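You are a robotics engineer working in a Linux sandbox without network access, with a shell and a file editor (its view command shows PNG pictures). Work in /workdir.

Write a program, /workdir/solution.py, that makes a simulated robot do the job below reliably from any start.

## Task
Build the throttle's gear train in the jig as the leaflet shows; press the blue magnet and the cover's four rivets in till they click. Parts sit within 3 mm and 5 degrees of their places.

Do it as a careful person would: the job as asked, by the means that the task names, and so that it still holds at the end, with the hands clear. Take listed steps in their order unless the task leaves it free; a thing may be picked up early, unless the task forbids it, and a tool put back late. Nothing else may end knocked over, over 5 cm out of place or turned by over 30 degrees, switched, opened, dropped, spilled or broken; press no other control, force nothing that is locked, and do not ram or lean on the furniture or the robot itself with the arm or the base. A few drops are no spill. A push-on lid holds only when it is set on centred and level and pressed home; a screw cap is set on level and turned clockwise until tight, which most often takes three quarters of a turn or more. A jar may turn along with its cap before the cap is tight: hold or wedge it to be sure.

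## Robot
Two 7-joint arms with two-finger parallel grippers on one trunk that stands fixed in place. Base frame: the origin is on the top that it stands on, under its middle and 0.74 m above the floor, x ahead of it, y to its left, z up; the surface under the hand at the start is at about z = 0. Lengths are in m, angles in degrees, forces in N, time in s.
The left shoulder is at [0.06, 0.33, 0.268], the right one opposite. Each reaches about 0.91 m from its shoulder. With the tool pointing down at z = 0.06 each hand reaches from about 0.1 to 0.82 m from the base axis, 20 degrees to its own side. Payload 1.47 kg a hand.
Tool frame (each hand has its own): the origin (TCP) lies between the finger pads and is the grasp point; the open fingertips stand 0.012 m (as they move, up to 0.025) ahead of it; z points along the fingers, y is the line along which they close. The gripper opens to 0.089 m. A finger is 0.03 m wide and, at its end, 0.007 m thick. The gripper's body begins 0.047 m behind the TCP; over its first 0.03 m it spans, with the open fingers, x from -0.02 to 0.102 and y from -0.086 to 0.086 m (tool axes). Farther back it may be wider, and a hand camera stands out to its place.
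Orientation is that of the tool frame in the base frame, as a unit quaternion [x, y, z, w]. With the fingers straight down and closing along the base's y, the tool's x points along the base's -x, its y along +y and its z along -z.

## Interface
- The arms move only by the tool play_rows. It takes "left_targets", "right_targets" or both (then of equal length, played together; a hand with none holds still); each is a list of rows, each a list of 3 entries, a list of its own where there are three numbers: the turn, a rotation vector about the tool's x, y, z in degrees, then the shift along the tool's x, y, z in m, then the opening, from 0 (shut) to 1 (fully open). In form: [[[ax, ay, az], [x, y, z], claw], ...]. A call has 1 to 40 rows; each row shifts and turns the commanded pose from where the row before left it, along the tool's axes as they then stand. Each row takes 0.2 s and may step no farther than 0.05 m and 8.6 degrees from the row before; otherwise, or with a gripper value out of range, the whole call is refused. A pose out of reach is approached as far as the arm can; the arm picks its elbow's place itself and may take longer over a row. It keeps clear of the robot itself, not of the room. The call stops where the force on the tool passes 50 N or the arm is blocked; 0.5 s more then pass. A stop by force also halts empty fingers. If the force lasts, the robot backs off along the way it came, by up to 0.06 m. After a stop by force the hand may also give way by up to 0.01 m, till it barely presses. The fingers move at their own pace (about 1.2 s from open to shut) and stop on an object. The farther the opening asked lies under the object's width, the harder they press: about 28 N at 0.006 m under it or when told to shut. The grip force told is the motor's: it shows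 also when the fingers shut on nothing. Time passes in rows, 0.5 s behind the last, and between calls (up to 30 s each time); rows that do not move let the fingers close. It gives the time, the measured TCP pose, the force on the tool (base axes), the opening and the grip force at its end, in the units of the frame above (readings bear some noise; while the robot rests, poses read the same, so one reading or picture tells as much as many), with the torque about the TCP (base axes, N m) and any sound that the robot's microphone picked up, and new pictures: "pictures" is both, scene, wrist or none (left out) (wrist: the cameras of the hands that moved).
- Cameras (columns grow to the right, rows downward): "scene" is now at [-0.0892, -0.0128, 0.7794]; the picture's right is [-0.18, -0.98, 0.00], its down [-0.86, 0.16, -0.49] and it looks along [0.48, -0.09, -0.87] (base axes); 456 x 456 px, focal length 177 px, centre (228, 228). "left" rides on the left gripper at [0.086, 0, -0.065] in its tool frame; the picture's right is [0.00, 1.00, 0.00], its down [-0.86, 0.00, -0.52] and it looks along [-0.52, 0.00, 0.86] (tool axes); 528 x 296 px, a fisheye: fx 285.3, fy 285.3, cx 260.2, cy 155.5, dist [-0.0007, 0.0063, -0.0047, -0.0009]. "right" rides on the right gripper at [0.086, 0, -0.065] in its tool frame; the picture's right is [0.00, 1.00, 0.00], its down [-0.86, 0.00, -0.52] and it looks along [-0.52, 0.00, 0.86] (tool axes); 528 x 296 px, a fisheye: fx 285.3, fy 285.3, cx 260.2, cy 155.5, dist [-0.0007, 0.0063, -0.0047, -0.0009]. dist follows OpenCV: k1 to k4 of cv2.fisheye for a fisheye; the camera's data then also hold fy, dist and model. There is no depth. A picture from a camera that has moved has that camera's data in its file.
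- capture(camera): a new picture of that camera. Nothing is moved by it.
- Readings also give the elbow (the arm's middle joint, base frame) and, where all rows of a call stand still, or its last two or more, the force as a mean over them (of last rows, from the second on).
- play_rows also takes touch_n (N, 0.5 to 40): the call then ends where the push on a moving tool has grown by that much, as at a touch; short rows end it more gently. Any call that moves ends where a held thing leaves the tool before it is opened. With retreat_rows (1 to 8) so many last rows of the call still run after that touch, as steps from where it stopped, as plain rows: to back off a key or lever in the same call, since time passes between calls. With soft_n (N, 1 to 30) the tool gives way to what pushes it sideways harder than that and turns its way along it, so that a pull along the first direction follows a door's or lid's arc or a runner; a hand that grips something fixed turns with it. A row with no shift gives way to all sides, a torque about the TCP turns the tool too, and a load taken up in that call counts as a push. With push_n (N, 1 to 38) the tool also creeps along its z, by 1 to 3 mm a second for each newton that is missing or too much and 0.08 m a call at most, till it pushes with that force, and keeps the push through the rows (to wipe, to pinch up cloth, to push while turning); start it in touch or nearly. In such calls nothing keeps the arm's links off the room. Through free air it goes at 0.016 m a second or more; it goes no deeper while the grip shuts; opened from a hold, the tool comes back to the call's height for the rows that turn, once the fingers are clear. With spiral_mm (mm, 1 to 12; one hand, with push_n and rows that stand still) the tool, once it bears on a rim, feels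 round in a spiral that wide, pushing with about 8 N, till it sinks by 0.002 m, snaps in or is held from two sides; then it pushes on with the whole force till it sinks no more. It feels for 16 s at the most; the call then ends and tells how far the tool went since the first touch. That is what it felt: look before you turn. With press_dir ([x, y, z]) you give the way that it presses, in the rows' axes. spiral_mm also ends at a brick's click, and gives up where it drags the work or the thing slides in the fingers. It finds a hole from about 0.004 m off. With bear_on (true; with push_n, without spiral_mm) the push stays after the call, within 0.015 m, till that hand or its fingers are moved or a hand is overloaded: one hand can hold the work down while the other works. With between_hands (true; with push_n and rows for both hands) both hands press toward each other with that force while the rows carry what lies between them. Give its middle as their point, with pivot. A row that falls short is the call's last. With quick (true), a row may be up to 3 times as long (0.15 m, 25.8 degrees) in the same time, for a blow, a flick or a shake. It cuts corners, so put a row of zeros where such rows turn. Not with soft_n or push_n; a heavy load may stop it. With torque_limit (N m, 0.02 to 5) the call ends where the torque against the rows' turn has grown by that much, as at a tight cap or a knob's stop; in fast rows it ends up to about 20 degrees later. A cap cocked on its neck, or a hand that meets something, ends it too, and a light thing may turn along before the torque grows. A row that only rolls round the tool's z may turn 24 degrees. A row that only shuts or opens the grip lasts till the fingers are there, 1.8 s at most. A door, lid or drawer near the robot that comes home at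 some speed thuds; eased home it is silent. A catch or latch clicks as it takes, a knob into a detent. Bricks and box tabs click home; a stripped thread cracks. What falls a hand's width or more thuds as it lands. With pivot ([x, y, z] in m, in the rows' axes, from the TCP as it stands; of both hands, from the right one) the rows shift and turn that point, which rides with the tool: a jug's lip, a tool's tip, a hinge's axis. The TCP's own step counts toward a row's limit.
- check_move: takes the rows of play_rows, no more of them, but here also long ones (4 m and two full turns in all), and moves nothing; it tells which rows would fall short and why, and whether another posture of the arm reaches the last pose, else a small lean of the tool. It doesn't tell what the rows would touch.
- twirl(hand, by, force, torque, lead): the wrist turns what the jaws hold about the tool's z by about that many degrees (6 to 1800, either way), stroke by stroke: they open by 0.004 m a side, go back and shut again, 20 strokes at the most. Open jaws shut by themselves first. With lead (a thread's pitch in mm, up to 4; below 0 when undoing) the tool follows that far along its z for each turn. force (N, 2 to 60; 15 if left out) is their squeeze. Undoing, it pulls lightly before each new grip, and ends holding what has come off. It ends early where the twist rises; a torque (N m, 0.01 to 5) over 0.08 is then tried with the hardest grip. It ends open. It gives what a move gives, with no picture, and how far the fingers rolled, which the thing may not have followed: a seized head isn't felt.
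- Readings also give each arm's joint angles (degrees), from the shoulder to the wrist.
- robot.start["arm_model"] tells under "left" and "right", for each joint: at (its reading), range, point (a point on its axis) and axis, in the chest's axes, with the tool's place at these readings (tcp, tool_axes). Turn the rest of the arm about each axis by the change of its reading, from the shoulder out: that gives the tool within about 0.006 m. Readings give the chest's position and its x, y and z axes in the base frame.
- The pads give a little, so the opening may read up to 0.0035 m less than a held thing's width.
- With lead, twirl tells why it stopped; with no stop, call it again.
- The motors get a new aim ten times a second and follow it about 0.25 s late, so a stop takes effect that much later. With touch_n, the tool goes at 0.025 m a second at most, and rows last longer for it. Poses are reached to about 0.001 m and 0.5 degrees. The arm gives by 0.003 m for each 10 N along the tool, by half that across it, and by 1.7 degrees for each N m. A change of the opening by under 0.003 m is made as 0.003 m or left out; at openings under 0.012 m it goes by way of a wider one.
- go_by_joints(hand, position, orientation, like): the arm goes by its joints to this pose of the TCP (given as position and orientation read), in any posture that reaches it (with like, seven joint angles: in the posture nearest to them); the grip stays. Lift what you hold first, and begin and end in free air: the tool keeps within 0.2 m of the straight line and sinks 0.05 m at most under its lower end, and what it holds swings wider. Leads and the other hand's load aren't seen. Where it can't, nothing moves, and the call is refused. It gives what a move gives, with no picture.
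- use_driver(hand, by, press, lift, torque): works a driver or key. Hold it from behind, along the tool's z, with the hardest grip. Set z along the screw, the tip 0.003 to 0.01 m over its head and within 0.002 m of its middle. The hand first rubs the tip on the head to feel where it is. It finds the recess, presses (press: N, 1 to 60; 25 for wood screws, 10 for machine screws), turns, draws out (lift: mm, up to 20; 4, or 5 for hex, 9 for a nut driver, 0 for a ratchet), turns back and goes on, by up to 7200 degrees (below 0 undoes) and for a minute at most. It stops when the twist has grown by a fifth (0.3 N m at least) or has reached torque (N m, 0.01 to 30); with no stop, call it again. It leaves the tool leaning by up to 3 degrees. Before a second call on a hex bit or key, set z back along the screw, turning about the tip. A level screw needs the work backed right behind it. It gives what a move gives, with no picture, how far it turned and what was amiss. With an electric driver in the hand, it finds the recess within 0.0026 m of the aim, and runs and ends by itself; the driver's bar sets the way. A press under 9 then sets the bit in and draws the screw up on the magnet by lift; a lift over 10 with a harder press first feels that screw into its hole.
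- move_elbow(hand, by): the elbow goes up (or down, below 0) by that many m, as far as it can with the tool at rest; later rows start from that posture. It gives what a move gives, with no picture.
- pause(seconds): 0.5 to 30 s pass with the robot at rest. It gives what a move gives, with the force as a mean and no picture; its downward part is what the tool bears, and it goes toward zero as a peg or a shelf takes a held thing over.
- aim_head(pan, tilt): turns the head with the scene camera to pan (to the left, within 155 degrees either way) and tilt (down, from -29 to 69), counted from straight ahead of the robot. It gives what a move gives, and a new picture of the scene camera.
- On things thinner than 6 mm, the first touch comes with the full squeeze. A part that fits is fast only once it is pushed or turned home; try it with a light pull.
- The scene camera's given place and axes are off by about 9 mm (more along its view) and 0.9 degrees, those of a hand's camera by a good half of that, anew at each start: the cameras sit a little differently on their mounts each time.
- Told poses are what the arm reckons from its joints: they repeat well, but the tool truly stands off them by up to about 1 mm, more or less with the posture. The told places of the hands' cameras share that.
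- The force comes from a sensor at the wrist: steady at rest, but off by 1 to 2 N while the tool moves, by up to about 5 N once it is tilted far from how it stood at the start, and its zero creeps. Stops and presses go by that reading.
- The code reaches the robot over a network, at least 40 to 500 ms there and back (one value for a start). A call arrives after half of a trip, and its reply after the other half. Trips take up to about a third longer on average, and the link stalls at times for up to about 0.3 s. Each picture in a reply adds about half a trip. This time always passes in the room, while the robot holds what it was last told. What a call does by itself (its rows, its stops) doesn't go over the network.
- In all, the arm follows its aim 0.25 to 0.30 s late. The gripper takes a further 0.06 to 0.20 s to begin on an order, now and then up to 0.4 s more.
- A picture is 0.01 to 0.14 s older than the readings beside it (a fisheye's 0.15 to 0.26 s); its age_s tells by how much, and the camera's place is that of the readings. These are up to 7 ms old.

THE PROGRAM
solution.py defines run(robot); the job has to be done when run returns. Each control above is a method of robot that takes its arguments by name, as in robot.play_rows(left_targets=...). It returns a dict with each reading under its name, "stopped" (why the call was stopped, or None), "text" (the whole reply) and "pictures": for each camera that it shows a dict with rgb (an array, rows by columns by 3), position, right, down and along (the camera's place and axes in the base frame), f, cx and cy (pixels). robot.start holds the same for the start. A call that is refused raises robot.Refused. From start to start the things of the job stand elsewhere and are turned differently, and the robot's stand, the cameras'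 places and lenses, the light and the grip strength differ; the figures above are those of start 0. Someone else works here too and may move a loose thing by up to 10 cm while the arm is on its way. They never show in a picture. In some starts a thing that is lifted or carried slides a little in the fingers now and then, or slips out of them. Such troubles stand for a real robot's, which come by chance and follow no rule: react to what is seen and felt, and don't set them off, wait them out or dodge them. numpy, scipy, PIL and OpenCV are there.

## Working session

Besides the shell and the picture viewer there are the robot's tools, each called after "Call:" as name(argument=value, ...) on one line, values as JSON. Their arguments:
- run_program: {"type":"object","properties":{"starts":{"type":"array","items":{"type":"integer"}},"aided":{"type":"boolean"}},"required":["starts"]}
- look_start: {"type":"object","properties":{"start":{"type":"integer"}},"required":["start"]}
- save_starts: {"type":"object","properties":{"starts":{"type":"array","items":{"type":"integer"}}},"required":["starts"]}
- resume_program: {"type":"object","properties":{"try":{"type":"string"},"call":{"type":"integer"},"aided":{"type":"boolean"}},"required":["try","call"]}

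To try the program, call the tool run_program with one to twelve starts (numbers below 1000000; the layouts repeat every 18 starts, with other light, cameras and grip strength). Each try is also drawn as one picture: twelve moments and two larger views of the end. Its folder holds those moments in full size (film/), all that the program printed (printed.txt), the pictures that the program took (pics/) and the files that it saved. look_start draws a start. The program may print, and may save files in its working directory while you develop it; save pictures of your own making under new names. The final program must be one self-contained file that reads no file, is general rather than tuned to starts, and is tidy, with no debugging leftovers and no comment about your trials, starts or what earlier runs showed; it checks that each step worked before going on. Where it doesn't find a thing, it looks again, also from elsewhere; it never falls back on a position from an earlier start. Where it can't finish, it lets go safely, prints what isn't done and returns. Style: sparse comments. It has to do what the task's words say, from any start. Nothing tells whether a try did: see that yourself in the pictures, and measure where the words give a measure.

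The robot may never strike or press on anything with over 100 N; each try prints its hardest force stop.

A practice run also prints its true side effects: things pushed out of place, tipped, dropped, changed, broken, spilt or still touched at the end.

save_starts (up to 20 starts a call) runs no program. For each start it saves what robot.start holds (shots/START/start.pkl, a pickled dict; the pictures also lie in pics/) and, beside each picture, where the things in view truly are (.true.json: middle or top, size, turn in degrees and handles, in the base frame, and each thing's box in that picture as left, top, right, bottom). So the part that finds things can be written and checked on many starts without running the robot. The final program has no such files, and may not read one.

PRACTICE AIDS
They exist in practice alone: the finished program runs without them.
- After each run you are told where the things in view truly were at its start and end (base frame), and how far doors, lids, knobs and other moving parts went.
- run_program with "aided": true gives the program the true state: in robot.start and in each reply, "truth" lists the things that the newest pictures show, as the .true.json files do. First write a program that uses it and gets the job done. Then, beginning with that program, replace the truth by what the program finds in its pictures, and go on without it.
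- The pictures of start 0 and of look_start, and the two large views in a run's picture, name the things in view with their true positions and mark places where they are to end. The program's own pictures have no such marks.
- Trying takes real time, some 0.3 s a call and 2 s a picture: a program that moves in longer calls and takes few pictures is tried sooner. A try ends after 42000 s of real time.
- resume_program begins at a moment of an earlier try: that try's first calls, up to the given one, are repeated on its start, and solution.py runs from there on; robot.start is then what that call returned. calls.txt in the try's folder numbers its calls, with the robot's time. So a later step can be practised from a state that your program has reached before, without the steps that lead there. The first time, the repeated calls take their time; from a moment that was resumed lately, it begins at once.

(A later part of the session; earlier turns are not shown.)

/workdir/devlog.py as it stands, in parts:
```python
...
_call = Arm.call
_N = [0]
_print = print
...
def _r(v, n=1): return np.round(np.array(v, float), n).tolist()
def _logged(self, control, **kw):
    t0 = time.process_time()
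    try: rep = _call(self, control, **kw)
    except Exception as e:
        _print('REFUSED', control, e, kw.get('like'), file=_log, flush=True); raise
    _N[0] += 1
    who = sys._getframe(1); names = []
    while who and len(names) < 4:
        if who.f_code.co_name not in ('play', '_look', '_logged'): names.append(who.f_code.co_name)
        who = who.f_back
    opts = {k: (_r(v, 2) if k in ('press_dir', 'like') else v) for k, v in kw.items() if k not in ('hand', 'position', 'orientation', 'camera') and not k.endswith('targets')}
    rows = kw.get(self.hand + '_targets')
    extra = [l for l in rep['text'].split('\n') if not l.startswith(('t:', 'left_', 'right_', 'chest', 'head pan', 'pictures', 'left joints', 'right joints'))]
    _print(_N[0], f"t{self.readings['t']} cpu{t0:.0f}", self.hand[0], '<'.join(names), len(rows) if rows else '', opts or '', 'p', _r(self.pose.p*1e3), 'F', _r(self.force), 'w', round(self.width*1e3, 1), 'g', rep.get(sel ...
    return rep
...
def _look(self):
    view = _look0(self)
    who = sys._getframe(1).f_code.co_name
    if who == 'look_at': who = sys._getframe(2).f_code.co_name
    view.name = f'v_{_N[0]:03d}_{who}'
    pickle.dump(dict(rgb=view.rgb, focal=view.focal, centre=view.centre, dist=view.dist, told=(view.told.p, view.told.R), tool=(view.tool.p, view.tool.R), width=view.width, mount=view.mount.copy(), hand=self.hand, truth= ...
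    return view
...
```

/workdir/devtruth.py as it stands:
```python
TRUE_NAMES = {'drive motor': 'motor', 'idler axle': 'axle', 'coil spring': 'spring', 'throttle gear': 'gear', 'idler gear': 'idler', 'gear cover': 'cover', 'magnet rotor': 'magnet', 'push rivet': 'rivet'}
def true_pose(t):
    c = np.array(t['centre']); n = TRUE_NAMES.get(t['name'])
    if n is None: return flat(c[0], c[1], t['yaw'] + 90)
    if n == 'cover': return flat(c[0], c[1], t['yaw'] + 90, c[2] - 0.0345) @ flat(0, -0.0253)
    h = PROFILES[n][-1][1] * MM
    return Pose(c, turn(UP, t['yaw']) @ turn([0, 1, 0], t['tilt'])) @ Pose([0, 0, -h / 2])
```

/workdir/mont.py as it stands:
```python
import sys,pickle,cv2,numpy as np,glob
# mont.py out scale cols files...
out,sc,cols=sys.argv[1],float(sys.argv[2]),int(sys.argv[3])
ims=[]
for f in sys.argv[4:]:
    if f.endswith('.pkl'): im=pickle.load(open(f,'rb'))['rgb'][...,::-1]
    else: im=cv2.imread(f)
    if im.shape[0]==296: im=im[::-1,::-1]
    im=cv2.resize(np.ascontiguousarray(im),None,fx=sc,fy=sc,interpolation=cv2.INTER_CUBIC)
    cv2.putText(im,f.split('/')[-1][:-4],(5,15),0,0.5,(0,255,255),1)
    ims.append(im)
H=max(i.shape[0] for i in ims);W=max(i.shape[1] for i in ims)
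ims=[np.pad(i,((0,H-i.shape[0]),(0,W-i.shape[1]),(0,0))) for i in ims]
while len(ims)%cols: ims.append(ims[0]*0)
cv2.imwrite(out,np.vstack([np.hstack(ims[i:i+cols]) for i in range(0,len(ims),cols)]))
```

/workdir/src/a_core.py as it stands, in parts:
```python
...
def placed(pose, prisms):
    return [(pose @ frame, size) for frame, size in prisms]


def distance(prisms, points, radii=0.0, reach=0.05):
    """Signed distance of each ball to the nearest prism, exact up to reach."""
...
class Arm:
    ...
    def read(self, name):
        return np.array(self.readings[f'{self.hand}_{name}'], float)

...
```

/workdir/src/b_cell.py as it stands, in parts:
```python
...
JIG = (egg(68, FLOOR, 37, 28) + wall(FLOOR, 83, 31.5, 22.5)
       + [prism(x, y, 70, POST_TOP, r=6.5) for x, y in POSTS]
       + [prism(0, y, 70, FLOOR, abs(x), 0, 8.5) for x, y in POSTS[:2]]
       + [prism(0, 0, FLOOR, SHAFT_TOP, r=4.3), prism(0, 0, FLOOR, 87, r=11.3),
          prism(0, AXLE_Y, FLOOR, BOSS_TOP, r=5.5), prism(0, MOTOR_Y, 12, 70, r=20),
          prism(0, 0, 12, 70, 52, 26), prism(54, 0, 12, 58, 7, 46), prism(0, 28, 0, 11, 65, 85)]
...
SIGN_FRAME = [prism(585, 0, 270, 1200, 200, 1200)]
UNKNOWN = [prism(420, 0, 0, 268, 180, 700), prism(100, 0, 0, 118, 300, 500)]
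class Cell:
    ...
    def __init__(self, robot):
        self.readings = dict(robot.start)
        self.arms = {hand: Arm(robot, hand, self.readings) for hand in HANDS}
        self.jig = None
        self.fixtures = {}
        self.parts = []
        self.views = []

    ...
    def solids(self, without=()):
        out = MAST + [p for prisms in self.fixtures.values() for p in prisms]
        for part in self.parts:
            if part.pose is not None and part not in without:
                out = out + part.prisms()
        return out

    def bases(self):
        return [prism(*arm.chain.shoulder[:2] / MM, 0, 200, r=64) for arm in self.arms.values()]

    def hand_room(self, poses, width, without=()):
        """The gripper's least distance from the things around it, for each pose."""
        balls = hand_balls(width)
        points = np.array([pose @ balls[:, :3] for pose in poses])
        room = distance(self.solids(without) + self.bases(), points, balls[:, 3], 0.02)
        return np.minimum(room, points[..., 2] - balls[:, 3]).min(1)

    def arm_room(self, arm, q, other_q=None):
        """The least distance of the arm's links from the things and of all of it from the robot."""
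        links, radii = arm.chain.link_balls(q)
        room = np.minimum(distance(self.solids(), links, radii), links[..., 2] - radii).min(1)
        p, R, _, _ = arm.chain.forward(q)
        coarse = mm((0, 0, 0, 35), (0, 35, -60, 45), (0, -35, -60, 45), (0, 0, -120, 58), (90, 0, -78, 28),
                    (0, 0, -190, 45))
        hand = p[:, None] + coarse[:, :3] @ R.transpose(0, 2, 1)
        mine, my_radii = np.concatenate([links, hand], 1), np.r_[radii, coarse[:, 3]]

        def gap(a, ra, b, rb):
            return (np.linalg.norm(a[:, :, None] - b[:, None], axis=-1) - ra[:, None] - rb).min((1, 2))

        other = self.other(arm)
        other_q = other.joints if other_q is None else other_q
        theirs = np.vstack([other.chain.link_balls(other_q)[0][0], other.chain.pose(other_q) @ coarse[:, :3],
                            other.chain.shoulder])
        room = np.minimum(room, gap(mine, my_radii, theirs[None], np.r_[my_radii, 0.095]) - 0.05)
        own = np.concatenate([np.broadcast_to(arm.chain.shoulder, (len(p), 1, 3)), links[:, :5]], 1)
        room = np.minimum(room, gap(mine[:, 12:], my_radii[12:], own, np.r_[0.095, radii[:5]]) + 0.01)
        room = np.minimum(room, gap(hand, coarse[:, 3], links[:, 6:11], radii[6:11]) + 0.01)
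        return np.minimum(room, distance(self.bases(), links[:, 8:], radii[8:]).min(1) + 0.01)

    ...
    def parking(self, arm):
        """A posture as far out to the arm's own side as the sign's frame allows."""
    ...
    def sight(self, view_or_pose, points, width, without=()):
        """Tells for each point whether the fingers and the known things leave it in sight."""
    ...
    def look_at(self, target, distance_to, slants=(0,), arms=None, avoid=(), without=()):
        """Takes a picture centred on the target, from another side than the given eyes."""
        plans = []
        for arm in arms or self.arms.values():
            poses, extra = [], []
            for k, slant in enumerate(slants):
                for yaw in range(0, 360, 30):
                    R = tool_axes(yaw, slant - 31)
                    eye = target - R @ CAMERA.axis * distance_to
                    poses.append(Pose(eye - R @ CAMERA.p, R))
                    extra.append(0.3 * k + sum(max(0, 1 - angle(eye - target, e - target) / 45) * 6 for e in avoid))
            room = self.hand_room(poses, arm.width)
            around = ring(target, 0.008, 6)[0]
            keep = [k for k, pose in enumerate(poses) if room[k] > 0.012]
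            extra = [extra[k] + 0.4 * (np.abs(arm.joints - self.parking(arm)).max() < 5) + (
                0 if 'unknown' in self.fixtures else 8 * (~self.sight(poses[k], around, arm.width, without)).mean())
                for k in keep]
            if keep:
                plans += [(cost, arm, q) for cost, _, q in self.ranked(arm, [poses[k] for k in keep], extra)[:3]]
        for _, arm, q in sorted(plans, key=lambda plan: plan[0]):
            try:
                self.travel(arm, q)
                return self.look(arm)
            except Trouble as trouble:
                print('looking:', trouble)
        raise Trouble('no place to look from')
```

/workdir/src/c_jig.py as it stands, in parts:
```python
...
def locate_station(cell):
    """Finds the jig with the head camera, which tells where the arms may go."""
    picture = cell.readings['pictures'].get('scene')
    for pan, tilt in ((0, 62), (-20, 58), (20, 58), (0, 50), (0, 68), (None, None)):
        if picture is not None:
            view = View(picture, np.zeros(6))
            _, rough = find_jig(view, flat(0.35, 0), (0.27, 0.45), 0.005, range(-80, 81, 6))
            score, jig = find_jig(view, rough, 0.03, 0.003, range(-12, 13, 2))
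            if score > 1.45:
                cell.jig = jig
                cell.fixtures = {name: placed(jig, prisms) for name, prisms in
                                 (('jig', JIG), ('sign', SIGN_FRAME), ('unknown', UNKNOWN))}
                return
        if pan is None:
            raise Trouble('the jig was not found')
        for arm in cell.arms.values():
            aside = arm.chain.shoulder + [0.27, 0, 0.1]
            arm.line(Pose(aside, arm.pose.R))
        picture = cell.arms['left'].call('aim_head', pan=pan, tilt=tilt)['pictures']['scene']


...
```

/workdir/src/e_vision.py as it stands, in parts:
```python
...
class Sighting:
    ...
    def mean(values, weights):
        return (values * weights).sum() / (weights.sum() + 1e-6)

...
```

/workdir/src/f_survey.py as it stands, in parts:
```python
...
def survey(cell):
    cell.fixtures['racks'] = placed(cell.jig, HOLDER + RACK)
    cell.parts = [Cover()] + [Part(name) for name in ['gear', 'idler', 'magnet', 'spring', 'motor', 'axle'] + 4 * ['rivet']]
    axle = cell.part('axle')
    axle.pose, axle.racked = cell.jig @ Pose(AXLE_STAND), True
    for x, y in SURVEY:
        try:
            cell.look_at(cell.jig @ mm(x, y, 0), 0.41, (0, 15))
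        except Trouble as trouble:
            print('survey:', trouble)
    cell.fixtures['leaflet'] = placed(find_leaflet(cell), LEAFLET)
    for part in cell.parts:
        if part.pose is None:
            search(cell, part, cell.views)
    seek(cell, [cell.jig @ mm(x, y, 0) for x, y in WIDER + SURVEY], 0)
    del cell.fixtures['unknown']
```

```bash
cd /workdir && cat runs/013_start6/printed.txt | head -30; grep -v "^[0-9]* t.* look<" runs/013_start6/log.txt | cut -c1-230 | tail -50
```

```text
Traceback (most recent call last):
  File "solution.py", line 1670, in run
    inspect(cell, part)
    ~~~~~~~^^^^^^^^^^^^
  File "solution.py", line 1459, in inspect
    find_lost(cell)
    ~~~~~~~~~^^^^^^
  File "solution.py", line 1441, in find_lost
    near = [part.last_seen * [1, 1, 0] + mm(x, y, 0) for x, y in ((0, 0), (0, 0), (-90, 0), (90, 0))]
            ~~~~~~~~~~~~~~~^~~~~~~~~~~
TypeError: can't multiply sequence by non-int of type 'NoneType'
41 t77.5 cpu11 l swing_to<follow<travel<look_at  {'like': [-38.82, -23.39, 0.71, 134.23, -0.54, 68.54, 52.0]} p [340.2, 553.4, 262.2] F [-0.2, -0.1, 0.0] w 88.8 g 0.1 ('J', [-39.0, -23.0, 1.0, 134.0, -0.0, 69.0, 52.0]) 
43 t81.2 cpu12 l swing_to<follow<park<travel  {'like': [-59.97, -40.46, 0.0, 131.75, -0.0, 88.71, 0.0]} p [194.6, 563.7, 348.6] F [0.0, 0.0, 0.1] w 88.8 g 0.1 ('J', [-58.0, -40.0, -1.0, 132.0, -1.0, 89.0, 1.0]) 
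44 t83.5 cpu12 r swing_to<follow<travel<look_at  {'like': [-32.65, -16.17, 0.11, 128.09, -0.47, 67.18, 27.65]} p [391.5, -544.4, 262.5] F [0.0, 0.2, -0.4] w 88.8 g 0.0 ('J', [-33.0, -16.0, 0.0, 128.0, -0.0, 67.0, 27.0]) 
46 t87.7 cpu14 r swing_to<follow<park<travel  {'like': [-60.02, -40.43, -0.0, 131.73, 0.0, 88.69, 0.01]} p [195.7, -564.1, 348.1] F [0.0, 0.3, 0.1] w 88.8 g 0.1 ('J', [-58.0, -40.0, -1.0, 132.0, -1.0, 89.0, 1.0]) 
47 t89.9 cpu14 l swing_to<follow<travel<look_at  {'like': [-7.57, -57.92, 16.32, 140.94, 16.55, 94.89, -59.72]} p [252.9, 236.7, 330.1] F [-0.2, 0.8, -0.1] w 88.8 g 0.0 ('J', [-7.0, -58.0, 16.0, 141.0, 16.0, 95.0, -59.0]) 
48 t92.1 cpu14 l swing_to<follow<travel<look_at  {'like': [42.86, -75.44, 33.83, 150.18, 34.1, 100.99, -120.65]} p [4.3, 127.5, 262.9] F [0.3, 0.0, 0.2] w 88.8 g 0.0 ('J', [40.0, -77.0, 34.0, 150.0, 35.0, 103.0, -122.0]) 
50 t96.1 cpu15 l swing_to<follow<park<travel  {'like': [-9.83, -58.73, 17.25, 140.77, 17.6, 95.66, -61.25]} p [252.6, 237.4, 332.0] F [0.1, 0.1, -0.3] w 88.8 g 0.1 ('J', [-10.0, -59.0, 17.0, 141.0, 18.0, 96.0, -62.0]) 
51 t98.4 cpu15 l swing_to<follow<park<travel  {'like': [-59.97, -40.46, 0.0, 131.75, -0.0, 88.71, 0.0]} p [194.6, 564.4, 348.6] F [0.0, 0.0, -0.3] w 88.8 g 0.1 ('J', [-59.0, -40.0, -1.0, 132.0, -1.0, 89.0, 1.0]) 
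52 t100.6 cpu15 r swing_to<follow<travel<look_at  {'like': [-7.34, -58.42, 16.01, 141.13, 16.43, 95.17, -59.85]} p [251.8, -237.2, 330.7] F [0.0, 0.4, -0.2] w 88.8 g 0.0 ('J', [-7.0, -58.0, 16.0, 141.0, 16.0, 95.0, -60.0]) 
53 t102.7 cpu15 r swing_to<follow<travel<look_at  {'like': [43.13, -76.44, 33.32, 150.57, 33.86, 101.74, -120.71]} p [5.4, -132.5, 262.0] F [-0.2, 0.6, 0.1] w 88.8 g 0.0 ('J', [46.0, -74.0, 32.0, 151.0, 32.0, 100.0, -118.0]) 
55 t106.3 cpu18 r swing_to<follow<travel<look_at  {'like': [41.37, -70.8, 28.45, 140.19, 28.69, 106.78, -119.78]} p [6.2, -132.7, 322.0] F [0.1, 0.5, -0.1] w 88.8 g 0.1 ('J', [40.0, -71.0, 28.0, 140.0, 29.0, 107.0, -121.0]) 
56 t109.8 cpu18 r swing_to<follow<travel<look_at  {'like': [-0.01, -34.48, -0.0, 128.13, 0.0, 86.34, -29.99]} p [359.8, -329.1, 348.3] F [0.1, 0.8, 0.3] w 88.8 g 0.0 ('J', [0.0, -35.0, -0.0, 128.0, -0.0, 86.0, -30.0]) 
57 t113.0 cpu18 r swing_to<follow<travel<look_at  {'like': [15.55, 8.03, -0.0, 91.77, -0.98, 79.95, 75.75]} p [562.7, -193.4, 322.3] F [0.1, 0.2, 0.4] w 88.8 g 0.1 ('J', [13.0, 8.0, 3.0, 92.0, -1.0, 80.0, 76.0]) 
58 t114.2 cpu18 r swing_to<follow<travel<look_at  {'like': [15.53, 8.43, -0.0, 101.07, -1.03, 70.25, 75.9]} p [562.8, -193.4, 262.8] F [0.0, 0.5, 0.2] w 88.8 g 0.0 ('J', [13.0, 9.0, 3.0, 101.0, -2.0, 71.0, 76.0]) 
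60 t119.5 cpu19 r swing_to<follow<park<travel  {'like': [-60.02, -40.43, -0.0, 131.73, 0.0, 88.69, 0.01]} p [196.1, -564.2, 348.3] F [0.3, 0.3, 0.0] w 88.8 g 0.0 ('J', [-58.0, -40.0, -1.0, 132.0, -1.0, 89.0, 1.0]) 
61 t122.4 cpu19 l swing_to<follow<travel<look_at  {'like': [-42.14, -67.52, 37.39, 147.04, 33.25, 94.63, 97.1]} p [287.2, 258.7, 262.4] F [-0.1, 0.4, 0.3] w 88.8 g 0.0 ('J', [-41.0, -66.0, 37.0, 147.0, 32.0, 94.0, 98.0]) 
63 t128.1 cpu21 l swing_to<follow<travel<look_at  {'like': [35.27, 30.89, 44.99, 78.44, -21.01, 78.65, -40.07]} p [287.3, -223.9, 262.4] F [-0.1, 0.5, 0.0] w 88.8 g 0.0 ('J', [35.0, 31.0, 46.0, 78.0, -22.0, 79.0, -40.0]) 
65 t131.7 cpu23 l swing_to<follow<travel<look_at  {'like': [12.79, 5.26, 22.72, 104.73, -6.92, 58.91, -27.07]} p [520.9, 30.4, 287.5] F [0.0, 0.4, 0.1] w 88.8 g 0.1 ('J', [12.0, 5.0, 24.0, 105.0, -7.0, 59.0, -27.0]) 
66 t133.2 cpu23 l swing_to<follow<travel<look_at  {'like': [-9.31, -20.57, -0.17, 131.05, 7.66, 39.12, -14.15]} p [539.6, 399.1, 340.9] F [0.7, 0.6, 0.1] w 88.8 g 0.1 ('J', [-9.0, -21.0, -1.0, 131.0, 8.0, 39.0, -15.0]) 
67 t134.4 cpu23 l swing_to<follow<travel<look_at  {'like': [-8.78, -17.77, -0.2, 138.63, 9.52, 28.79, -16.13]} p [540.0, 397.8, 279.8] F [0.5, 0.5, 0.4] w 88.8 g 0.0 ('J', [-8.0, -18.0, -1.0, 139.0, 10.0, 29.0, -16.0]) 
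69 t138.6 cpu24 l swing_to<follow<park<travel  {'like': [-59.97, -40.46, 0.0, 131.75, -0.0, 88.71, 0.0]} p [196.0, 564.1, 347.7] F [0.0, 0.0, 0.2] w 88.8 g 0.1 ('J', [-58.0, -40.0, -1.0, 132.0, -1.0, 89.0, 1.0]) 
70 t141.7 cpu24 r swing_to<follow<travel<look_at  {'like': [-18.57, 14.07, -0.0, 93.68, -1.0, 71.92, 71.76]} p [579.0, -509.1, 262.8] F [0.4, 0.6, -0.2] w 88.8 g 0.1 ('J', [-18.0, 14.0, -1.0, 94.0, -1.0, 72.0, 72.0]) 
72 t146.1 cpu25 r swing_to<follow<park<travel  {'like': [-60.02, -40.43, -0.0, 131.73, 0.0, 88.69, 0.01]} p [195.6, -563.3, 348.5] F [0.0, 0.5, 0.1] w 88.8 g 0.0 ('J', [-58.0, -40.0, -1.0, 132.0, -1.0, 89.0, 1.0]) 
73 t148.0 cpu25 l swing_to<follow<travel<look_at  {'like': [-103.82, -66.21, 0.8, 156.78, 0.01, 88.74, 46.48]} p [19.4, 500.1, 262.1] F [0.2, 0.2, 0.4] w 88.8 g 0.1 ('J', [-102.0, -66.0, -0.0, 157.0, -1.0, 89.0, 48.0]) 
75 t151.9 cpu26 l swing_to<follow<park<travel  {'like': [-59.97, -40.46, 0.0, 131.75, -0.0, 88.71, 0.0]} p [194.6, 563.8, 347.5] F [0.2, 0.1, 0.3] w 88.8 g 0.1 ('J', [-58.0, -41.0, -1.0, 132.0, -1.0, 88.0, 1.0]) 
76 t153.7 cpu26 r swing_to<follow<travel<look_at  {'like': [-92.74, -56.52, 1.64, 153.6, 0.91, 82.02, 28.08]} p [56.4, -543.4, 262.1] F [0.3, 0.5, 0.1] w 88.8 g 0.2 ('J', [-91.0, -57.0, 0.0, 154.0, -0.0, 82.0, 29.0]) 
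78 t156.5 cpu27 r swing_to<follow<park<travel  {'like': [-60.02, -40.43, -0.0, 131.73, 0.0, 88.69, 0.01]} p [195.8, -563.7, 348.6] F [0.1, 0.0, 0.0] w 88.8 g 0.2 ('J', [-58.0, -40.0, -1.0, 132.0, -1.0, 89.0, 1.0]) 
79 t158.7 cpu27 l swing_to<follow<travel<look_at  {'like': [-29.91, -64.71, 6.65, 156.04, 5.12, 88.07, 62.79]} p [229.4, 392.7, 262.3] F [0.0, -0.3, 0.1] w 88.8 g 0.1 ('J', [-30.0, -65.0, 7.0, 156.0, 5.0, 88.0, 63.0]) 
81 t163.1 cpu28 l swing_to<follow<travel<look_at  {'like': [0.32, 3.02, 0.0, 107.91, -0.0, 68.07, 0.3]} p [555.0, 328.1, 262.1] F [-0.2, 0.0, 0.1] w 88.8 g 0.0 ('J', [-6.0, 3.0, 7.0, 108.0, -1.0, 68.0, 1.0]) 
83 t166.4 cpu29 l swing_to<follow<travel<look_at  {'like': [-6.49, 2.42, 7.0, 98.78, -0.49, 77.99, 0.59]} p [555.5, 327.8, 322.1] F [-0.1, 0.2, 0.3] w 88.8 g 0.0 ('J', [-6.0, 2.0, 7.0, 99.0, -0.0, 78.0, 1.0]) 
84 t168.0 cpu29 l swing_to<follow<travel<look_at  {'like': [28.53, 19.16, 0.03, 76.97, -0.49, 83.0, 28.58]} p [565.3, 57.0, 322.0] F [-0.1, 0.2, 0.1] w 88.8 g 0.1 ('J', [28.0, 19.0, 1.0, 77.0, -1.0, 83.0, 29.0]) 
85 t169.2 cpu29 l swing_to<follow<travel<look_at  {'like': [28.52, 18.77, 0.03, 87.32, -0.5, 73.03, 28.66]} p [565.4, 57.5, 262.8] F [0.4, -0.2, 0.5] w 88.8 g 0.0 ('J', [27.0, 19.0, 1.0, 87.0, -1.0, 73.0, 29.0]) 
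87 t172.3 cpu30 l swing_to<follow<park<travel  {'like': [-16.28, -10.83, 0.7, 109.47, -0.6, 80.96, 14.45]} p [467.3, 447.6, 343.8] F [0.1, 0.1, 0.2] w 88.8 g 0.0 ('J', [-16.0, -11.0, 0.0, 110.0, -0.0, 81.0, 14.0]) 
88 t174.1 cpu30 l swing_to<follow<park<travel  {'like': [-59.97, -40.46, 0.0, 131.75, -0.0, 88.71, 0.0]} p [194.4, 564.2, 348.1] F [0.6, 0.3, 0.2] w 88.8 g 0.0 ('J', [-58.0, -40.0, -1.0, 132.0, -1.0, 89.0, 1.0]) 
89 t176.4 cpu30 r swing_to<follow<travel<look_at  {'like': [7.28, -41.6, 0.05, 139.29, 0.46, 82.62, -67.83]} p [327.1, -293.5, 305.6] F [0.5, 0.1, 0.2] w 88.8 g 0.0 ('J', [8.0, -41.0, -0.0, 139.0, 0.0, 83.0, -68.0]) 
90 t178.7 cpu30 r swing_to<follow<travel<look_at  {'like': [72.66, -42.71, 1.3, 146.87, 1.62, 76.55, -136.75]} p [128.4, -74.8, 261.8] F [0.5, 0.5, 0.2] w 88.8 g 0.0 ('J', [73.0, -43.0, 1.0, 147.0, 2.0, 76.0, -137.0]) 
92 t184.3 cpu31 r swing_to<follow<travel<look_at  {'like': [6.92, -0.21, 0.01, 111.69, -0.13, 67.52, 7.0]} p [535.9, -272.8, 262.4] F [-0.2, 0.2, -0.1] w 88.8 g 0.0 ('J', [16.0, -0.0, -9.0, 112.0, 0.0, 68.0, 7.0]) 
94 t187.4 cpu32 r swing_to<follow<travel<look_at  {'like': [-18.89, -64.71, 0.79, 156.27, -0.24, 88.11, 71.48]} p [229.3, -388.1, 262.1] F [0.3, 0.4, 0.2] w 88.8 g 0.0 ('J', [-20.0, -65.0, 1.0, 156.0, 0.0, 88.0, 70.0]) 
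# cover False
# gear False
# idler err [-162.4  250.    -0.5] tilt 0/0 yaw -10/-130.0
# magnet False
# spring False
# motor False
# axle err [ 0.3  0.1 -0. ] tilt 0/0 yaw -0/-90.0
# rivet False
# rivet False
# rivet False
# rivet False
# STATE 95 motor
```

```bash
cd /workdir && python3 - <<'E'
s=open('src/b_cell.py').read()
s=s.replace("""        self.fixtures = {}
""","""        self.fixtures = {}
        self.unseen = []
""")
s=s.replace("""    def bases(self):""","""    def obstacles(self, without=()):
        return self.solids(without) + self.unseen

    def bases(self):""")
s=s.replace("room = distance(self.solids(without) + self.bases(), points","room = distance(self.obstacles(without) + self.bases(), points")
s=s.replace("room = np.minimum(distance(self.solids(), links, radii)","room = np.minimum(distance(self.obstacles(), links, radii)")
s=s.replace("""            extra = [extra[k] + 0.4 * (np.abs(arm.joints - self.parking(arm)).max() < 5) + (
                0 if 'unknown' in self.fixtures else 8 * (~self.sight(poses[k], around, arm.width, without)).mean())
                for k in keep]""","""            parked = np.abs(arm.joints - self.parking(arm)).max() < 5
            extra = [extra[k] + 0.4 * parked + 8 * (~self.sight(poses[k], around, arm.width, without)).mean()
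                     for k in keep]""")
open('src/b_cell.py','w').write(s)
s=open('src/c_jig.py').read()
s=s.replace("""                cell.jig = jig
                cell.fixtures = {name: placed(jig, prisms) for name, prisms in
                                 (('jig', JIG), ('sign', SIGN_FRAME), ('unknown', UNKNOWN))}
""","""                cell.jig, cell.unseen = jig, placed(jig, UNSEEN)
                cell.fixtures = {'jig': placed(jig, JIG), 'sign': placed(jig, SIGN_FRAME)}
""")
open('src/c_jig.py','w').write(s)
s=open('src/b_cell.py').read().replace('UNKNOWN','UNSEEN'); open('src/b_cell.py','w').write(s)
s=open('src/f_survey.py').read().replace("    del cell.fixtures['unknown']\n","    cell.unseen = []\n"); open('src/f_survey.py','w').write(s)
s=open('devlog.py').read()
s=s.replace("""    who = sys._getframe(1).f_code.co_name
    if who == 'look_at': who = sys._getframe(2).f_code.co_name
""","""    f = sys._getframe(1)
    while f.f_code.co_name in ('look', 'look_at'): f = f.f_back
    who = f.f_code.co_name
""")
s=s.replace("""opts = {k: (_r(v, 2) if k in ('press_dir', 'like') else v) for k, v in kw.items() if k not in ('hand', 'position', 'orientation', 'camera') and not k.endswith('targets')}""",
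"""opts = {k: (_r(v, 2) if k == 'press_dir' else v) for k, v in kw.items() if k not in ('hand', 'position', 'orientation', 'camera', 'like') and not k.endswith('targets')}""")
s=s.replace("cpu{t0:.0f}","c{t0:.0f} r{time.time()-_T0:.0f}").replace("_N = [0]","_N = [0]; _T0 = time.time()")
s=s.replace("('J', _r(self.joints, 0)) if control == 'go_by_joints' else ''","('J' + str(np.round(self.joints).astype(int))) if control == 'go_by_joints' else ''")
open('devlog.py','w').write(s)
E
grep -n "unknown" src/*.py; ./build.sh devlog.py devtruth.py devstate.py ex7.py
cat > lg.sh <<'E'
#!/bin/bash
# lg.sh run [n] : log without the joint moves
f=$(ls -d runs/$1* | tail -1); grep -v " look<\| swing_to<" $f/log.txt | cut -c1-${W:-260} | tail -${2:-80}
E
chmod +x lg.sh
```

```text
(no output)
```

Call:
run_program(starts=[6], aided=true)

```text
start 6: the program crashed; ended at 255 s after 158 calls; force stops 0; side effects: none; picture: runs/014_start6/film.png
truly, at the start (base frame, m): drive motor middle [0.304, 0.415, 0.032], turned 172.0 degrees; idler axle middle [0.4, 0.345, 0.029], turned -90.0 degrees; coil spring middle [0.321, 0.266, 0.006], turned -63.0 degrees; throttle gear middle [0.231, 0.226, 0.008], turned 176.0 degrees; idler gear middle [0.184, 0.094, 0.014], turned -130.0 degrees; gear cover middle [0.397, -0.183, 0.035], turned -70.0 degrees; magnet rotor middle [0.35, 0.127, 0.007], turned -92.0 degrees; push rivet middle [0.389, 0.177, 0.007], turned 165.0 degrees; push rivet middle [0.24, -0.348, 0.007], turned -145.0 degrees; push rivet middle [0.246, 0.027, 0.007], turned 30.0 degrees; push rivet middle [0.328, -0.296, 0.007], turned -129.0 degrees; gear train leaflet middle [0.641, 0.115, 0.133], turned -101.0 degrees
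truly, at the end (base frame, m): throttle gear middle [0.36, -0.003, 0.098], turned 121.0 degrees; idler gear middle [0.184, 0.094, 0.014], turned -130.0 degrees; gear cover middle [0.397, -0.183, 0.035], turned -70.0 degrees; magnet rotor middle [0.35, 0.127, 0.007], turned -92.0 degrees; push rivet middle [0.389, 0.177, 0.007], turned 165.0 degrees; push rivet middle [0.246, 0.027, 0.007], turned 30.0 degrees; gear train leaflet middle [0.641, 0.115, 0.133], turned -101.0 degrees
Traceback (most recent call last):
  File "solution.py", line 1678, in run
    take(cell, part, plan)
    ~~~~^^^^^^^^^^^^^^^^^^
  File "solution.py", line 1521, in take
    raise Trouble('the fingers met something')
<run_path>.Trouble: the fingers met something
```

```bash
cd /workdir && ./lg.sh 014 150
```

```text
# cover err [-0.1  0.3 -0.5] tilt 0/0 yaw 19/-70.0
# gear err [-0.1  0.5  0. ] tilt 0/0 yaw 4/176.0
# idler err [-0.2  0.9 -0.5] tilt 0/0 yaw -0/-130.0
# magnet at [350.1 126.8   6.5] tilt 0
# spring err [1.1 1.4 0. ] tilt 0/0 yaw -1/-63.0
# motor err [-0.1 -0.4  0. ] tilt 0/0 yaw 3/172.0
# axle err [ 1.6  0.1 -0. ] tilt 0/0 yaw -0/-90.0
# rivet err [-0.1  0.7 -0. ] tilt 90/90 yaw -150/30.0
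# rivet err [ 0.6  0.3 -0. ] tilt 90/90 yaw -15/165.0
# rivet err [-1.1 -1.  -0. ] tilt 90/90 yaw 53/-129.0
# rivet err [-2.  -0.9 -0. ] tilt 90/90 yaw 34/-145.0
# STATE 39 motor
# inspect motor 0.73 err [-0.2 -1.3 -0. ] tilt 0/0 yaw 2/172.0
# plan left (29, 0) 1.3 [ 0.   0.  65.4] 0.041
45 t86.8 c14 r66 l grip<take<run<<module> 1  p [303.8, 429.0, 111.9] F [-0.2, -0.1, -0.1] w 41.3 g 0.1  
# hover motor 0.73 1.0 [0.55 1.   0.  ] err [ 0.3 -0.3 -0. ] tilt 0/0 yaw 1/172.0
48 t89.3 c14 r68 l line<settle<take<run 1  p [303.8, 415.1, 100.8] F [0.3, 0.0, 0.3] w 41.3 g 0.0  
49 t91.6 c14 r69 l line<take<run<<module> 8 {'touch_n': 6} p [304.4, 414.6, 64.8] F [-0.3, 0.1, 0.1] w 41.3 g 0.1  
50 t93.9 c14 r70 l grip<take<run<<module> 1  p [303.9, 414.5, 65.2] F [-0.1, 0.1, 0.2] w 29.6 g 26.8  
51 t95.7 c14 r71 l line<take<run<<module> 5  p [304.4, 414.7, 110.5] F [-0.3, -0.1, -1.3] w 29.6 g 26.9  
# held motor 0.63 0.92 [-2.89  0.96  0.98] 0.3
# jig 101 [-0.07  0.54 -0.07  0.03] 0.17
# held motor 0.76 0.94 [-3.15 -0.18  0.55] 0.0
55 t99.8 c15 r76 l line<settle<put<run 1  p [360.5, 61.6, 147.6] F [-0.2, 0.4, -1.4] w 29.6 g 27.2  
56 t100.8 c15 r77 l line<settle<put<run 1  p [360.2, 61.3, 147.1] F [-0.1, 0.0, -1.4] w 29.6 g 26.9  
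# above [-0.13 62.15 80.97]
# STATE 56 above motor
57 t103.6 c15 r79 l line<put<run<<module> 28 {'touch_n': 4} p [359.9, 60.5, 134.8] F [0.4, -1.5, -1.3] w 29.6 g 27.3  stopped in row 11 (left hand): the force on the tool changed by as much as was asked; the commanded pose now lies on the row's line, as far al
# down [-0.46 60.87 68.69]
# truth [([-0.1, 62.3, 102.0], 1, 170.0)]
59 t105.1 c15 r81 l grip<put<run<<module> 1  p [359.8, 61.0, 135.7] F [0.1, 0.0, 0.2] w 33.5 g 0.0  
60 t106.8 c15 r81 l line<put<run<<module> 5  p [359.5, 61.5, 176.8] F [-0.2, 0.2, 0.0] w 33.5 g 0.1  
# truth [([-0.1, 61.3, 74.0], 0, 170.0)]
# STATE 61 axle
# inspect axle 0.99 err [ 0.3 -1.2 -0. ] tilt 0/0 yaw 0/-90.0
# plan left (6, 0) 0.4 [ 0.   0.  57.4] 0.018000000000000002
64 t111.4 c15 r85 l grip<take<run<<module> 1  p [381.6, 310.3, 99.4] F [0.3, -0.1, 0.4] w 17.6 g 0.0  
67 t114.7 c15 r88 l line<settle<take<run 1  p [400.0, 343.7, 98.8] F [0.0, -0.1, 0.1] w 17.6 g 0.1  
68 t117.1 c15 r89 l line<take<run<<module> 8 {'touch_n': 6} p [400.2, 343.7, 63.3] F [-0.3, 0.0, 0.2] w 17.6 g 0.0  
69 t118.6 c15 r90 l grip<take<run<<module> 1  p [400.0, 343.7, 63.1] F [-0.8, 0.3, 0.1] w 5.6 g 26.6  
70 t120.4 c15 r91 l line<take<run<<module> 5  p [400.0, 343.8, 108.2] F [-0.1, -0.2, 0.0] w 5.6 g 27.1  
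# held axle 0.66 0.15 [-0.98  0.03 -0.01] 0.0
# jig 96 [-0.22  0.02  0.17  0.08] 0.19
# held axle 0.35 0.11 [ 3.296e+01 -2.000e-02  0.000e+00] 0.0
75 t126.8 c16 r97 l line<settle<put<run 1  p [360.3, 32.5, 146.1] F [0.3, 0.3, -0.3] w 5.6 g 27.3  
76 t127.8 c16 r98 l line<settle<put<run 1  p [360.2, 32.3, 146.0] F [0.3, 0.4, 0.0] w 5.6 g 27.0  
# above [-0.47 35.86 88.75]
# STATE 76 above axle
77 t129.8 c16 r99 l line<put<run<<module> 15 {'touch_n': 4} p [360.0, 32.3, 142.0] F [0.0, 0.0, -0.1] w 5.6 g 26.4  stopped in row 6 (left hand): the force on the tool changed by as much as was asked; the commanded pose now lies on the row's line, as far along
# down [-0.78 35.86 84.75]
78 t133.2 c16 r102 l put<run<<module><_run_code 3 {'push_n': 9, 'spiral_mm': 5, 'press_dir': [0.01, -0.0, 1.0]} p [358.7, 32.4, 128.9] F [0.2, 0.2, 0.6] w 5.6 g 27.3  the left tool went since the first touch: [-0.0017, 0.0005, -0.0136] | stopped in row 3 (left
# spiral [-1.51 36.41 71.64]
# truth [([-0.0, 35.3, 95.0], 1, -166.0)]
80 t135.1 c16 r104 l grip<put<run<<module> 1  p [359.0, 32.4, 128.9] F [0.2, 0.3, 0.1] w 12.8 g 0.1  
81 t136.9 c16 r105 l line<put<run<<module> 5  p [359.3, 32.0, 169.3] F [-0.3, 0.3, 0.0] w 12.8 g 0.0  
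# truth [([-0.0, 35.3, 95.0], 0, -166.0)]
# STATE 82 spring
# inspect spring 0.91 err [-0.3 -1.2  0. ] tilt 0/0 yaw 9/-63.0
# plan left (31, 0) 2.9 [ 0.   0.  27.3] 0.0426
87 t147.7 c18 r114 l grip<take<run<<module> 1  p [334.9, 260.0, 85.8] F [-0.1, -0.3, 0.1] w 42.8 g 0.1  
# hover spring 0.92 1.0 [-0.57  0.87  0.  ] err [-0.9 -0.3  0. ] tilt 0/0 yaw 9/-63.0
90 t150.4 c18 r116 l line<settle<take<run 1  p [320.1, 265.9, 62.2] F [0.0, 0.1, 0.3] w 42.8 g 0.0  
91 t152.7 c18 r117 l line<take<run<<module> 8 {'touch_n': 6} p [320.2, 265.4, 27.5] F [-0.3, 0.4, 0.5] w 42.8 g 0.0  
92 t154.3 c18 r118 l grip<take<run<<module> 1  p [320.2, 265.5, 27.6] F [-0.2, 0.3, 0.5] w 32.0 g 22.0  
93 t156.0 c18 r120 l line<take<run<<module> 5  p [319.8, 265.8, 72.8] F [0.4, 0.1, 0.3] w 32.0 g 22.2  
# held spring 0.87 0.83 [-0.34  0.29  0.94] 1.1
# jig 72 [ 0.04  0.43  0.24 -0.05] 0.22
# held spring 0.93 0.83 [-0.73  0.33  0.69] 1.0
98 t161.4 c18 r126 l line<settle<put<run 1  p [359.0, -2.8, 147.2] F [0.3, 0.1, 0.4] w 32.0 g 22.3  
99 t162.4 c18 r127 l line<settle<put<run 1  p [359.9, -3.0, 147.1] F [0.3, 0.2, 0.0] w 32.0 g 22.2  
100 t163.3 c18 r127 l line<settle<put<run 1  p [359.5, -4.0, 146.5] F [0.0, 0.4, 0.3] w 32.0 g 22.9  
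101 t164.3 c18 r128 l line<settle<put<run 1  p [358.8, -3.8, 146.7] F [0.2, 0.2, 0.3] w 32.0 g 22.2  
102 t165.3 c18 r129 l line<settle<put<run 1  p [360.0, -2.4, 146.7] F [0.1, 0.0, -0.2] w 32.0 g 22.7  
103 t166.2 c18 r130 l line<settle<put<run 1  p [358.9, -3.7, 146.6] F [-0.1, -0.1, -0.2] w 32.0 g 23.5  
# above [ -0.47  -0.54 117.82]
# STATE 103 above spring
104 t171.7 c18 r134 l line<put<run<<module> 30 {'touch_n': 4} p [359.4, -3.2, 115.7] F [0.1, -0.2, 0.6] w 32.0 g 22.1  stopped in row 24 (left hand): the force on the tool changed by as much as was asked; the commanded pose now lies on the row's line, as far a
# down [ 3.000e-02 -3.000e-02  8.692e+01]
# truth [([1.2, 0.3, 94.0], 1, -25.0)]
106 t173.1 c18 r135 l grip<put<run<<module> 1  p [359.4, -3.3, 115.6] F [0.2, -0.1, 0.5] w 36.0 g 0.1  
107 t174.7 c18 r136 l line<put<run<<module> 4  p [359.5, -2.6, 156.0] F [-0.4, 0.3, -0.2] w 36.0 g 0.0  
# truth [([0.2, -0.7, 84.0], 0, -171.0)]
# STATE 108 gear
# inspect gear 0.98 err [ 0.3 -1.1  0. ] tilt 0/0 yaw -5/176.0
# plan right (19, 0) 2.9 [ 0.   0.  33.7] 0.0314
113 t184.6 c19 r143 r grip<take<run<<module> 1  p [194.5, -564.2, 347.9] F [0.4, 0.4, -0.3] w 30.8 g 0.0  
# hover gear 0.99 1.0 [-0.06  0.96  0.  ] err [ 0.3 -0.1  0. ] tilt 0/0 yaw -5/176.0
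119 t195.2 c19 r149 r line<settle<take<run 1  p [230.1, 225.5, 68.9] F [0.2, 0.4, -0.1] w 30.8 g 0.2  
120 t196.1 c19 r150 r line<settle<take<run 1  p [232.1, 225.9, 68.9] F [-0.1, 0.2, 0.4] w 30.8 g 0.0  
121 t198.3 c19 r151 r line<take<run<<module> 7 {'touch_n': 6} p [230.8, 226.5, 33.6] F [0.1, 0.3, 0.4] w 30.8 g 0.1  
122 t199.3 c19 r151 r line<settle<take<run 1  p [231.1, 225.4, 33.9] F [0.1, 0.1, 0.1] w 30.8 g 0.0  
123 t200.2 c19 r152 r line<settle<take<run 1  p [231.0, 225.5, 33.9] F [0.1, 0.2, 0.3] w 30.8 g 0.1  
124 t201.2 c19 r152 r line<settle<take<run 1  p [231.1, 226.6, 33.9] F [0.1, 0.4, -0.1] w 30.8 g 0.2  
125 t202.8 c19 r153 r grip<take<run<<module> 1  p [230.9, 226.5, 33.1] F [0.2, 0.3, 0.0] w 20.0 g 22.6  
126 t204.7 c19 r155 r line<take<run<<module> 5  p [231.6, 226.0, 78.5] F [0.3, 0.3, -0.1] w 20.0 g 22.5  
# held gear 0.96 0.66 [ 0.95 -0.39 -0.96] 1.1
# jig 54 [ 0.38 -0.52 -0.03  0.1 ] 0.25
# held gear 0.95 0.67 [ 0.74 -0.01 -1.03] 0.7
132 t212.2 c19 r162 r line<settle<put<run 1  p [359.2, -3.1, 151.0] F [0.3, 0.1, -0.3] w 20.0 g 21.8  
133 t213.2 c19 r163 r line<settle<put<run 1  p [359.1, -1.8, 149.5] F [0.4, 0.3, 0.1] w 20.0 g 22.7  
134 t214.1 c19 r164 r line<settle<put<run 1  p [360.4, -3.1, 150.9] F [0.2, 0.7, -0.2] w 20.0 g 22.7  
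135 t215.1 c19 r165 r line<settle<put<run 1  p [359.2, -2.0, 149.4] F [0.1, 0.4, -0.3] w 20.0 g 22.5  
136 t216.0 c19 r165 r line<settle<put<run 1  p [359.3, -2.1, 149.5] F [0.2, 0.3, -0.2] w 20.0 g 22.2  
137 t217.0 c19 r166 r line<settle<put<run 1  p [359.4, -3.1, 150.6] F [0.4, 0.3, 0.0] w 20.0 g 23.2  
# above [ 3.0000e-02 -5.3000e-01  1.1848e+02]
# STATE 137 above gear
138 t219.1 c19 r168 r line<put<run<<module> 22 {'touch_n': 4} p [359.9, -3.6, 143.7] F [0.9, 0.1, -0.5] w 20.0 g 22.7  stopped in row 7 (right hand): the force on the tool changed by as much as was asked; the commanded pose now lies on the row's line, as far a
# down [  0.54  -1.03 111.58]
139 t227.7 c19 r176 r put<run<<module><_run_code 3 {'push_n': 9, 'spiral_mm': 5, 'press_dir': [0.02, 0.0, 1.0]} p [359.9, -3.6, 122.6] F [0.9, 0.2, 0.5] w 20.0 g 22.3  the right tool went since the first touch: [-0.0003, -0.0007, -0.0004] | stopped in row 3 (r
# spiral [ 0.88 -0.54 90.49]
# truth [([0.2, -0.7, 98.0], 0, 121.0)]
141 t229.1 c19 r178 r grip<put<run<<module> 1  p [359.8, -3.7, 122.6] F [0.1, 0.5, 0.2] w 24.0 g 0.1  
142 t231.7 c19 r179 r line<put<run<<module> 5  p [360.0, -3.6, 162.1] F [-0.1, 0.5, 0.0] w 24.0 g 0.0  
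# truth [([0.2, -0.7, 98.0], 0, 121.0)]
# STATE 143 magnet
# inspect magnet 0.95 err [ 0.1 -0.3 -0.5] tilt 0/0 yaw 1/-92.0
# plan right (20, 1) 2.7 [-5.9  0.  30.9] 0.0316
154 t248.8 c20 r191 r grip<take<run<<module> 1  p [364.9, 126.1, 86.6] F [0.0, 0.9, -0.5] w 32.0 g 0.0  
# hover magnet 0.88 1.0 [-0.05  0.17  0.  ] err [ 0.  -0.1 -0.5] tilt 0/0 yaw 1/-92.0
157 t252.6 c20 r194 r line<settle<take<run 1  p [352.0, 132.3, 66.9] F [-0.1, 0.5, 0.0] w 32.0 g 0.1  
158 t255.1 c20 r195 r line<take<run<<module> 8 {'touch_n': 6} p [351.7, 131.9, 35.1] F [0.6, 0.8, 0.4] w 32.0 g 0.0  stopped in row 8 (right hand): the force on the tool changed by as much as was asked; the commanded pose now lies on the row's line, as far alo
```

View /workdir/runs/014_start6/film.png

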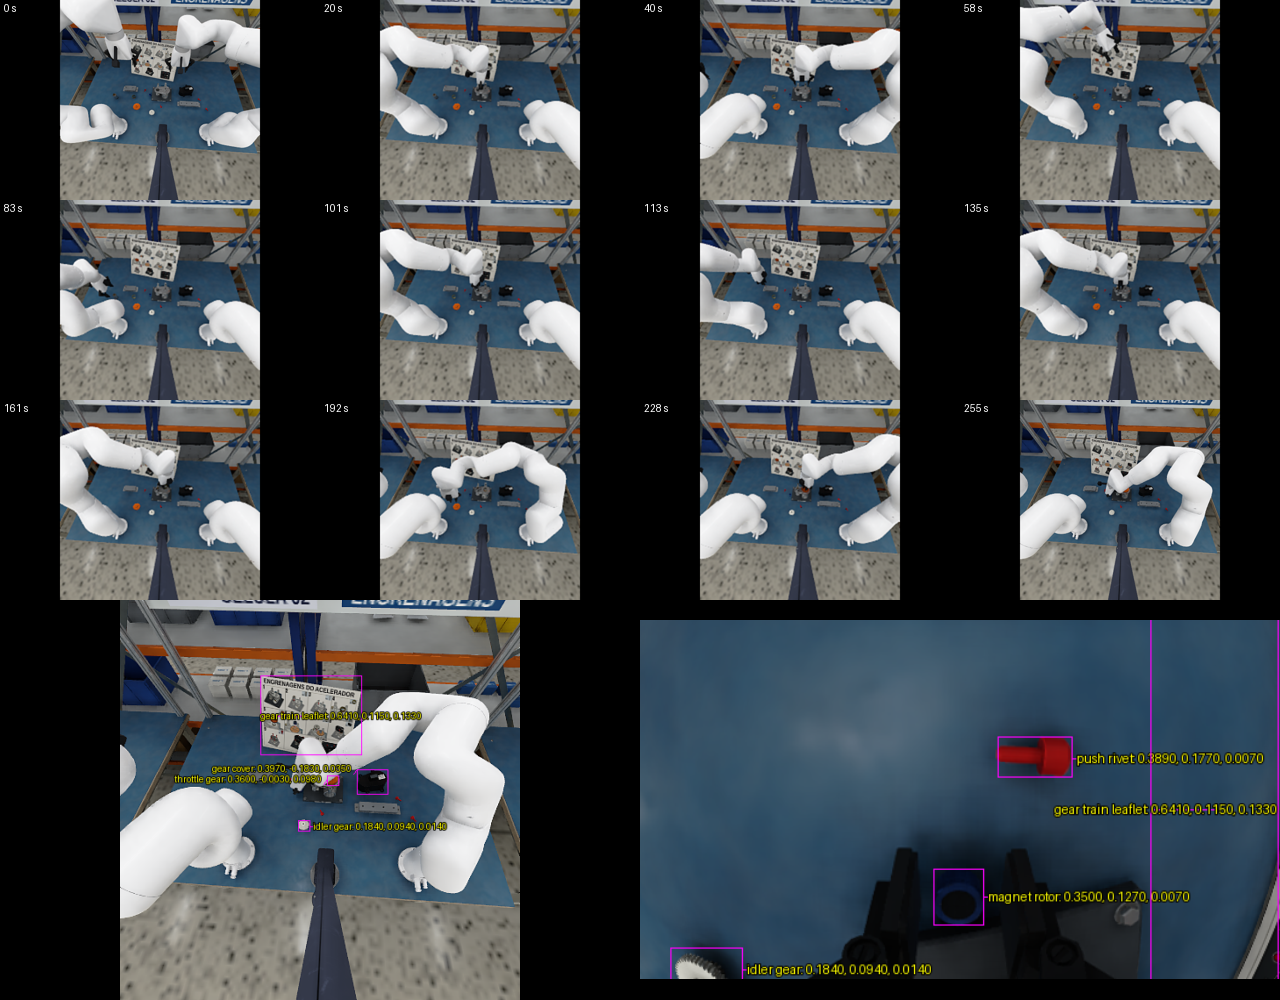

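```bash
cd /workdir && grep -n "^57 \|^78 \|^139 \|^158 " runs/014_start6/log.txt | cut -d' ' -f20- ; ls runs/014_start6/v_* | tail -28 | xargs -n1 basename | tr '\n' ' '; python3 mont.py v/m.png 1.0 3 $(ls runs/014_start6/v_*take* runs/014_start6/v_*put* | sort | head -18)
```

```text
g 27.3  stopped in row 11 (left hand): the force on the tool changed by as much as was asked; the commanded pose now lies on the row's line, as far along as the tool got
F [0.2, 0.2, 0.6] w 5.6 g 27.3  the left tool went since the first touch: [-0.0017, 0.0005, -0.0136] | stopped in row 3 (left hand): it sank and bears again, or is held from two sides; the commanded pose is now the measured one
F [0.9, 0.2, 0.5] w 20.0 g 22.3  the right tool went since the first touch: [-0.0003, -0.0007, -0.0004] | stopped in row 3 (right hand): it sank and bears again, or is held from two sides; the commanded pose is now the measured one
g 0.0  stopped in row 8 (right hand): the force on the tool changed by as much as was asked; the commanded pose now lies on the row's line, as far along as the tool got
v_047_take.pkl v_052_take.pkl v_054_put.pkl v_058_put.pkl v_061_put.pkl v_063_inspect.pkl v_066_take.pkl v_071_take.pkl v_074_put.pkl v_079_put.pkl v_082_put.pkl v_084_inspect.pkl v_086_inspect.pkl v_089_take.pkl v_094_take.pkl v_097_put.pkl v_105_put.pkl v_108_put.pkl v_110_inspect.pkl v_112_inspect.pkl v_118_take.pkl v_127_take.pkl v_131_put.pkl v_140_put.pkl v_143_put.pkl v_147_inspect.pkl v_153_inspect.pkl v_156_take.pkl 
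```

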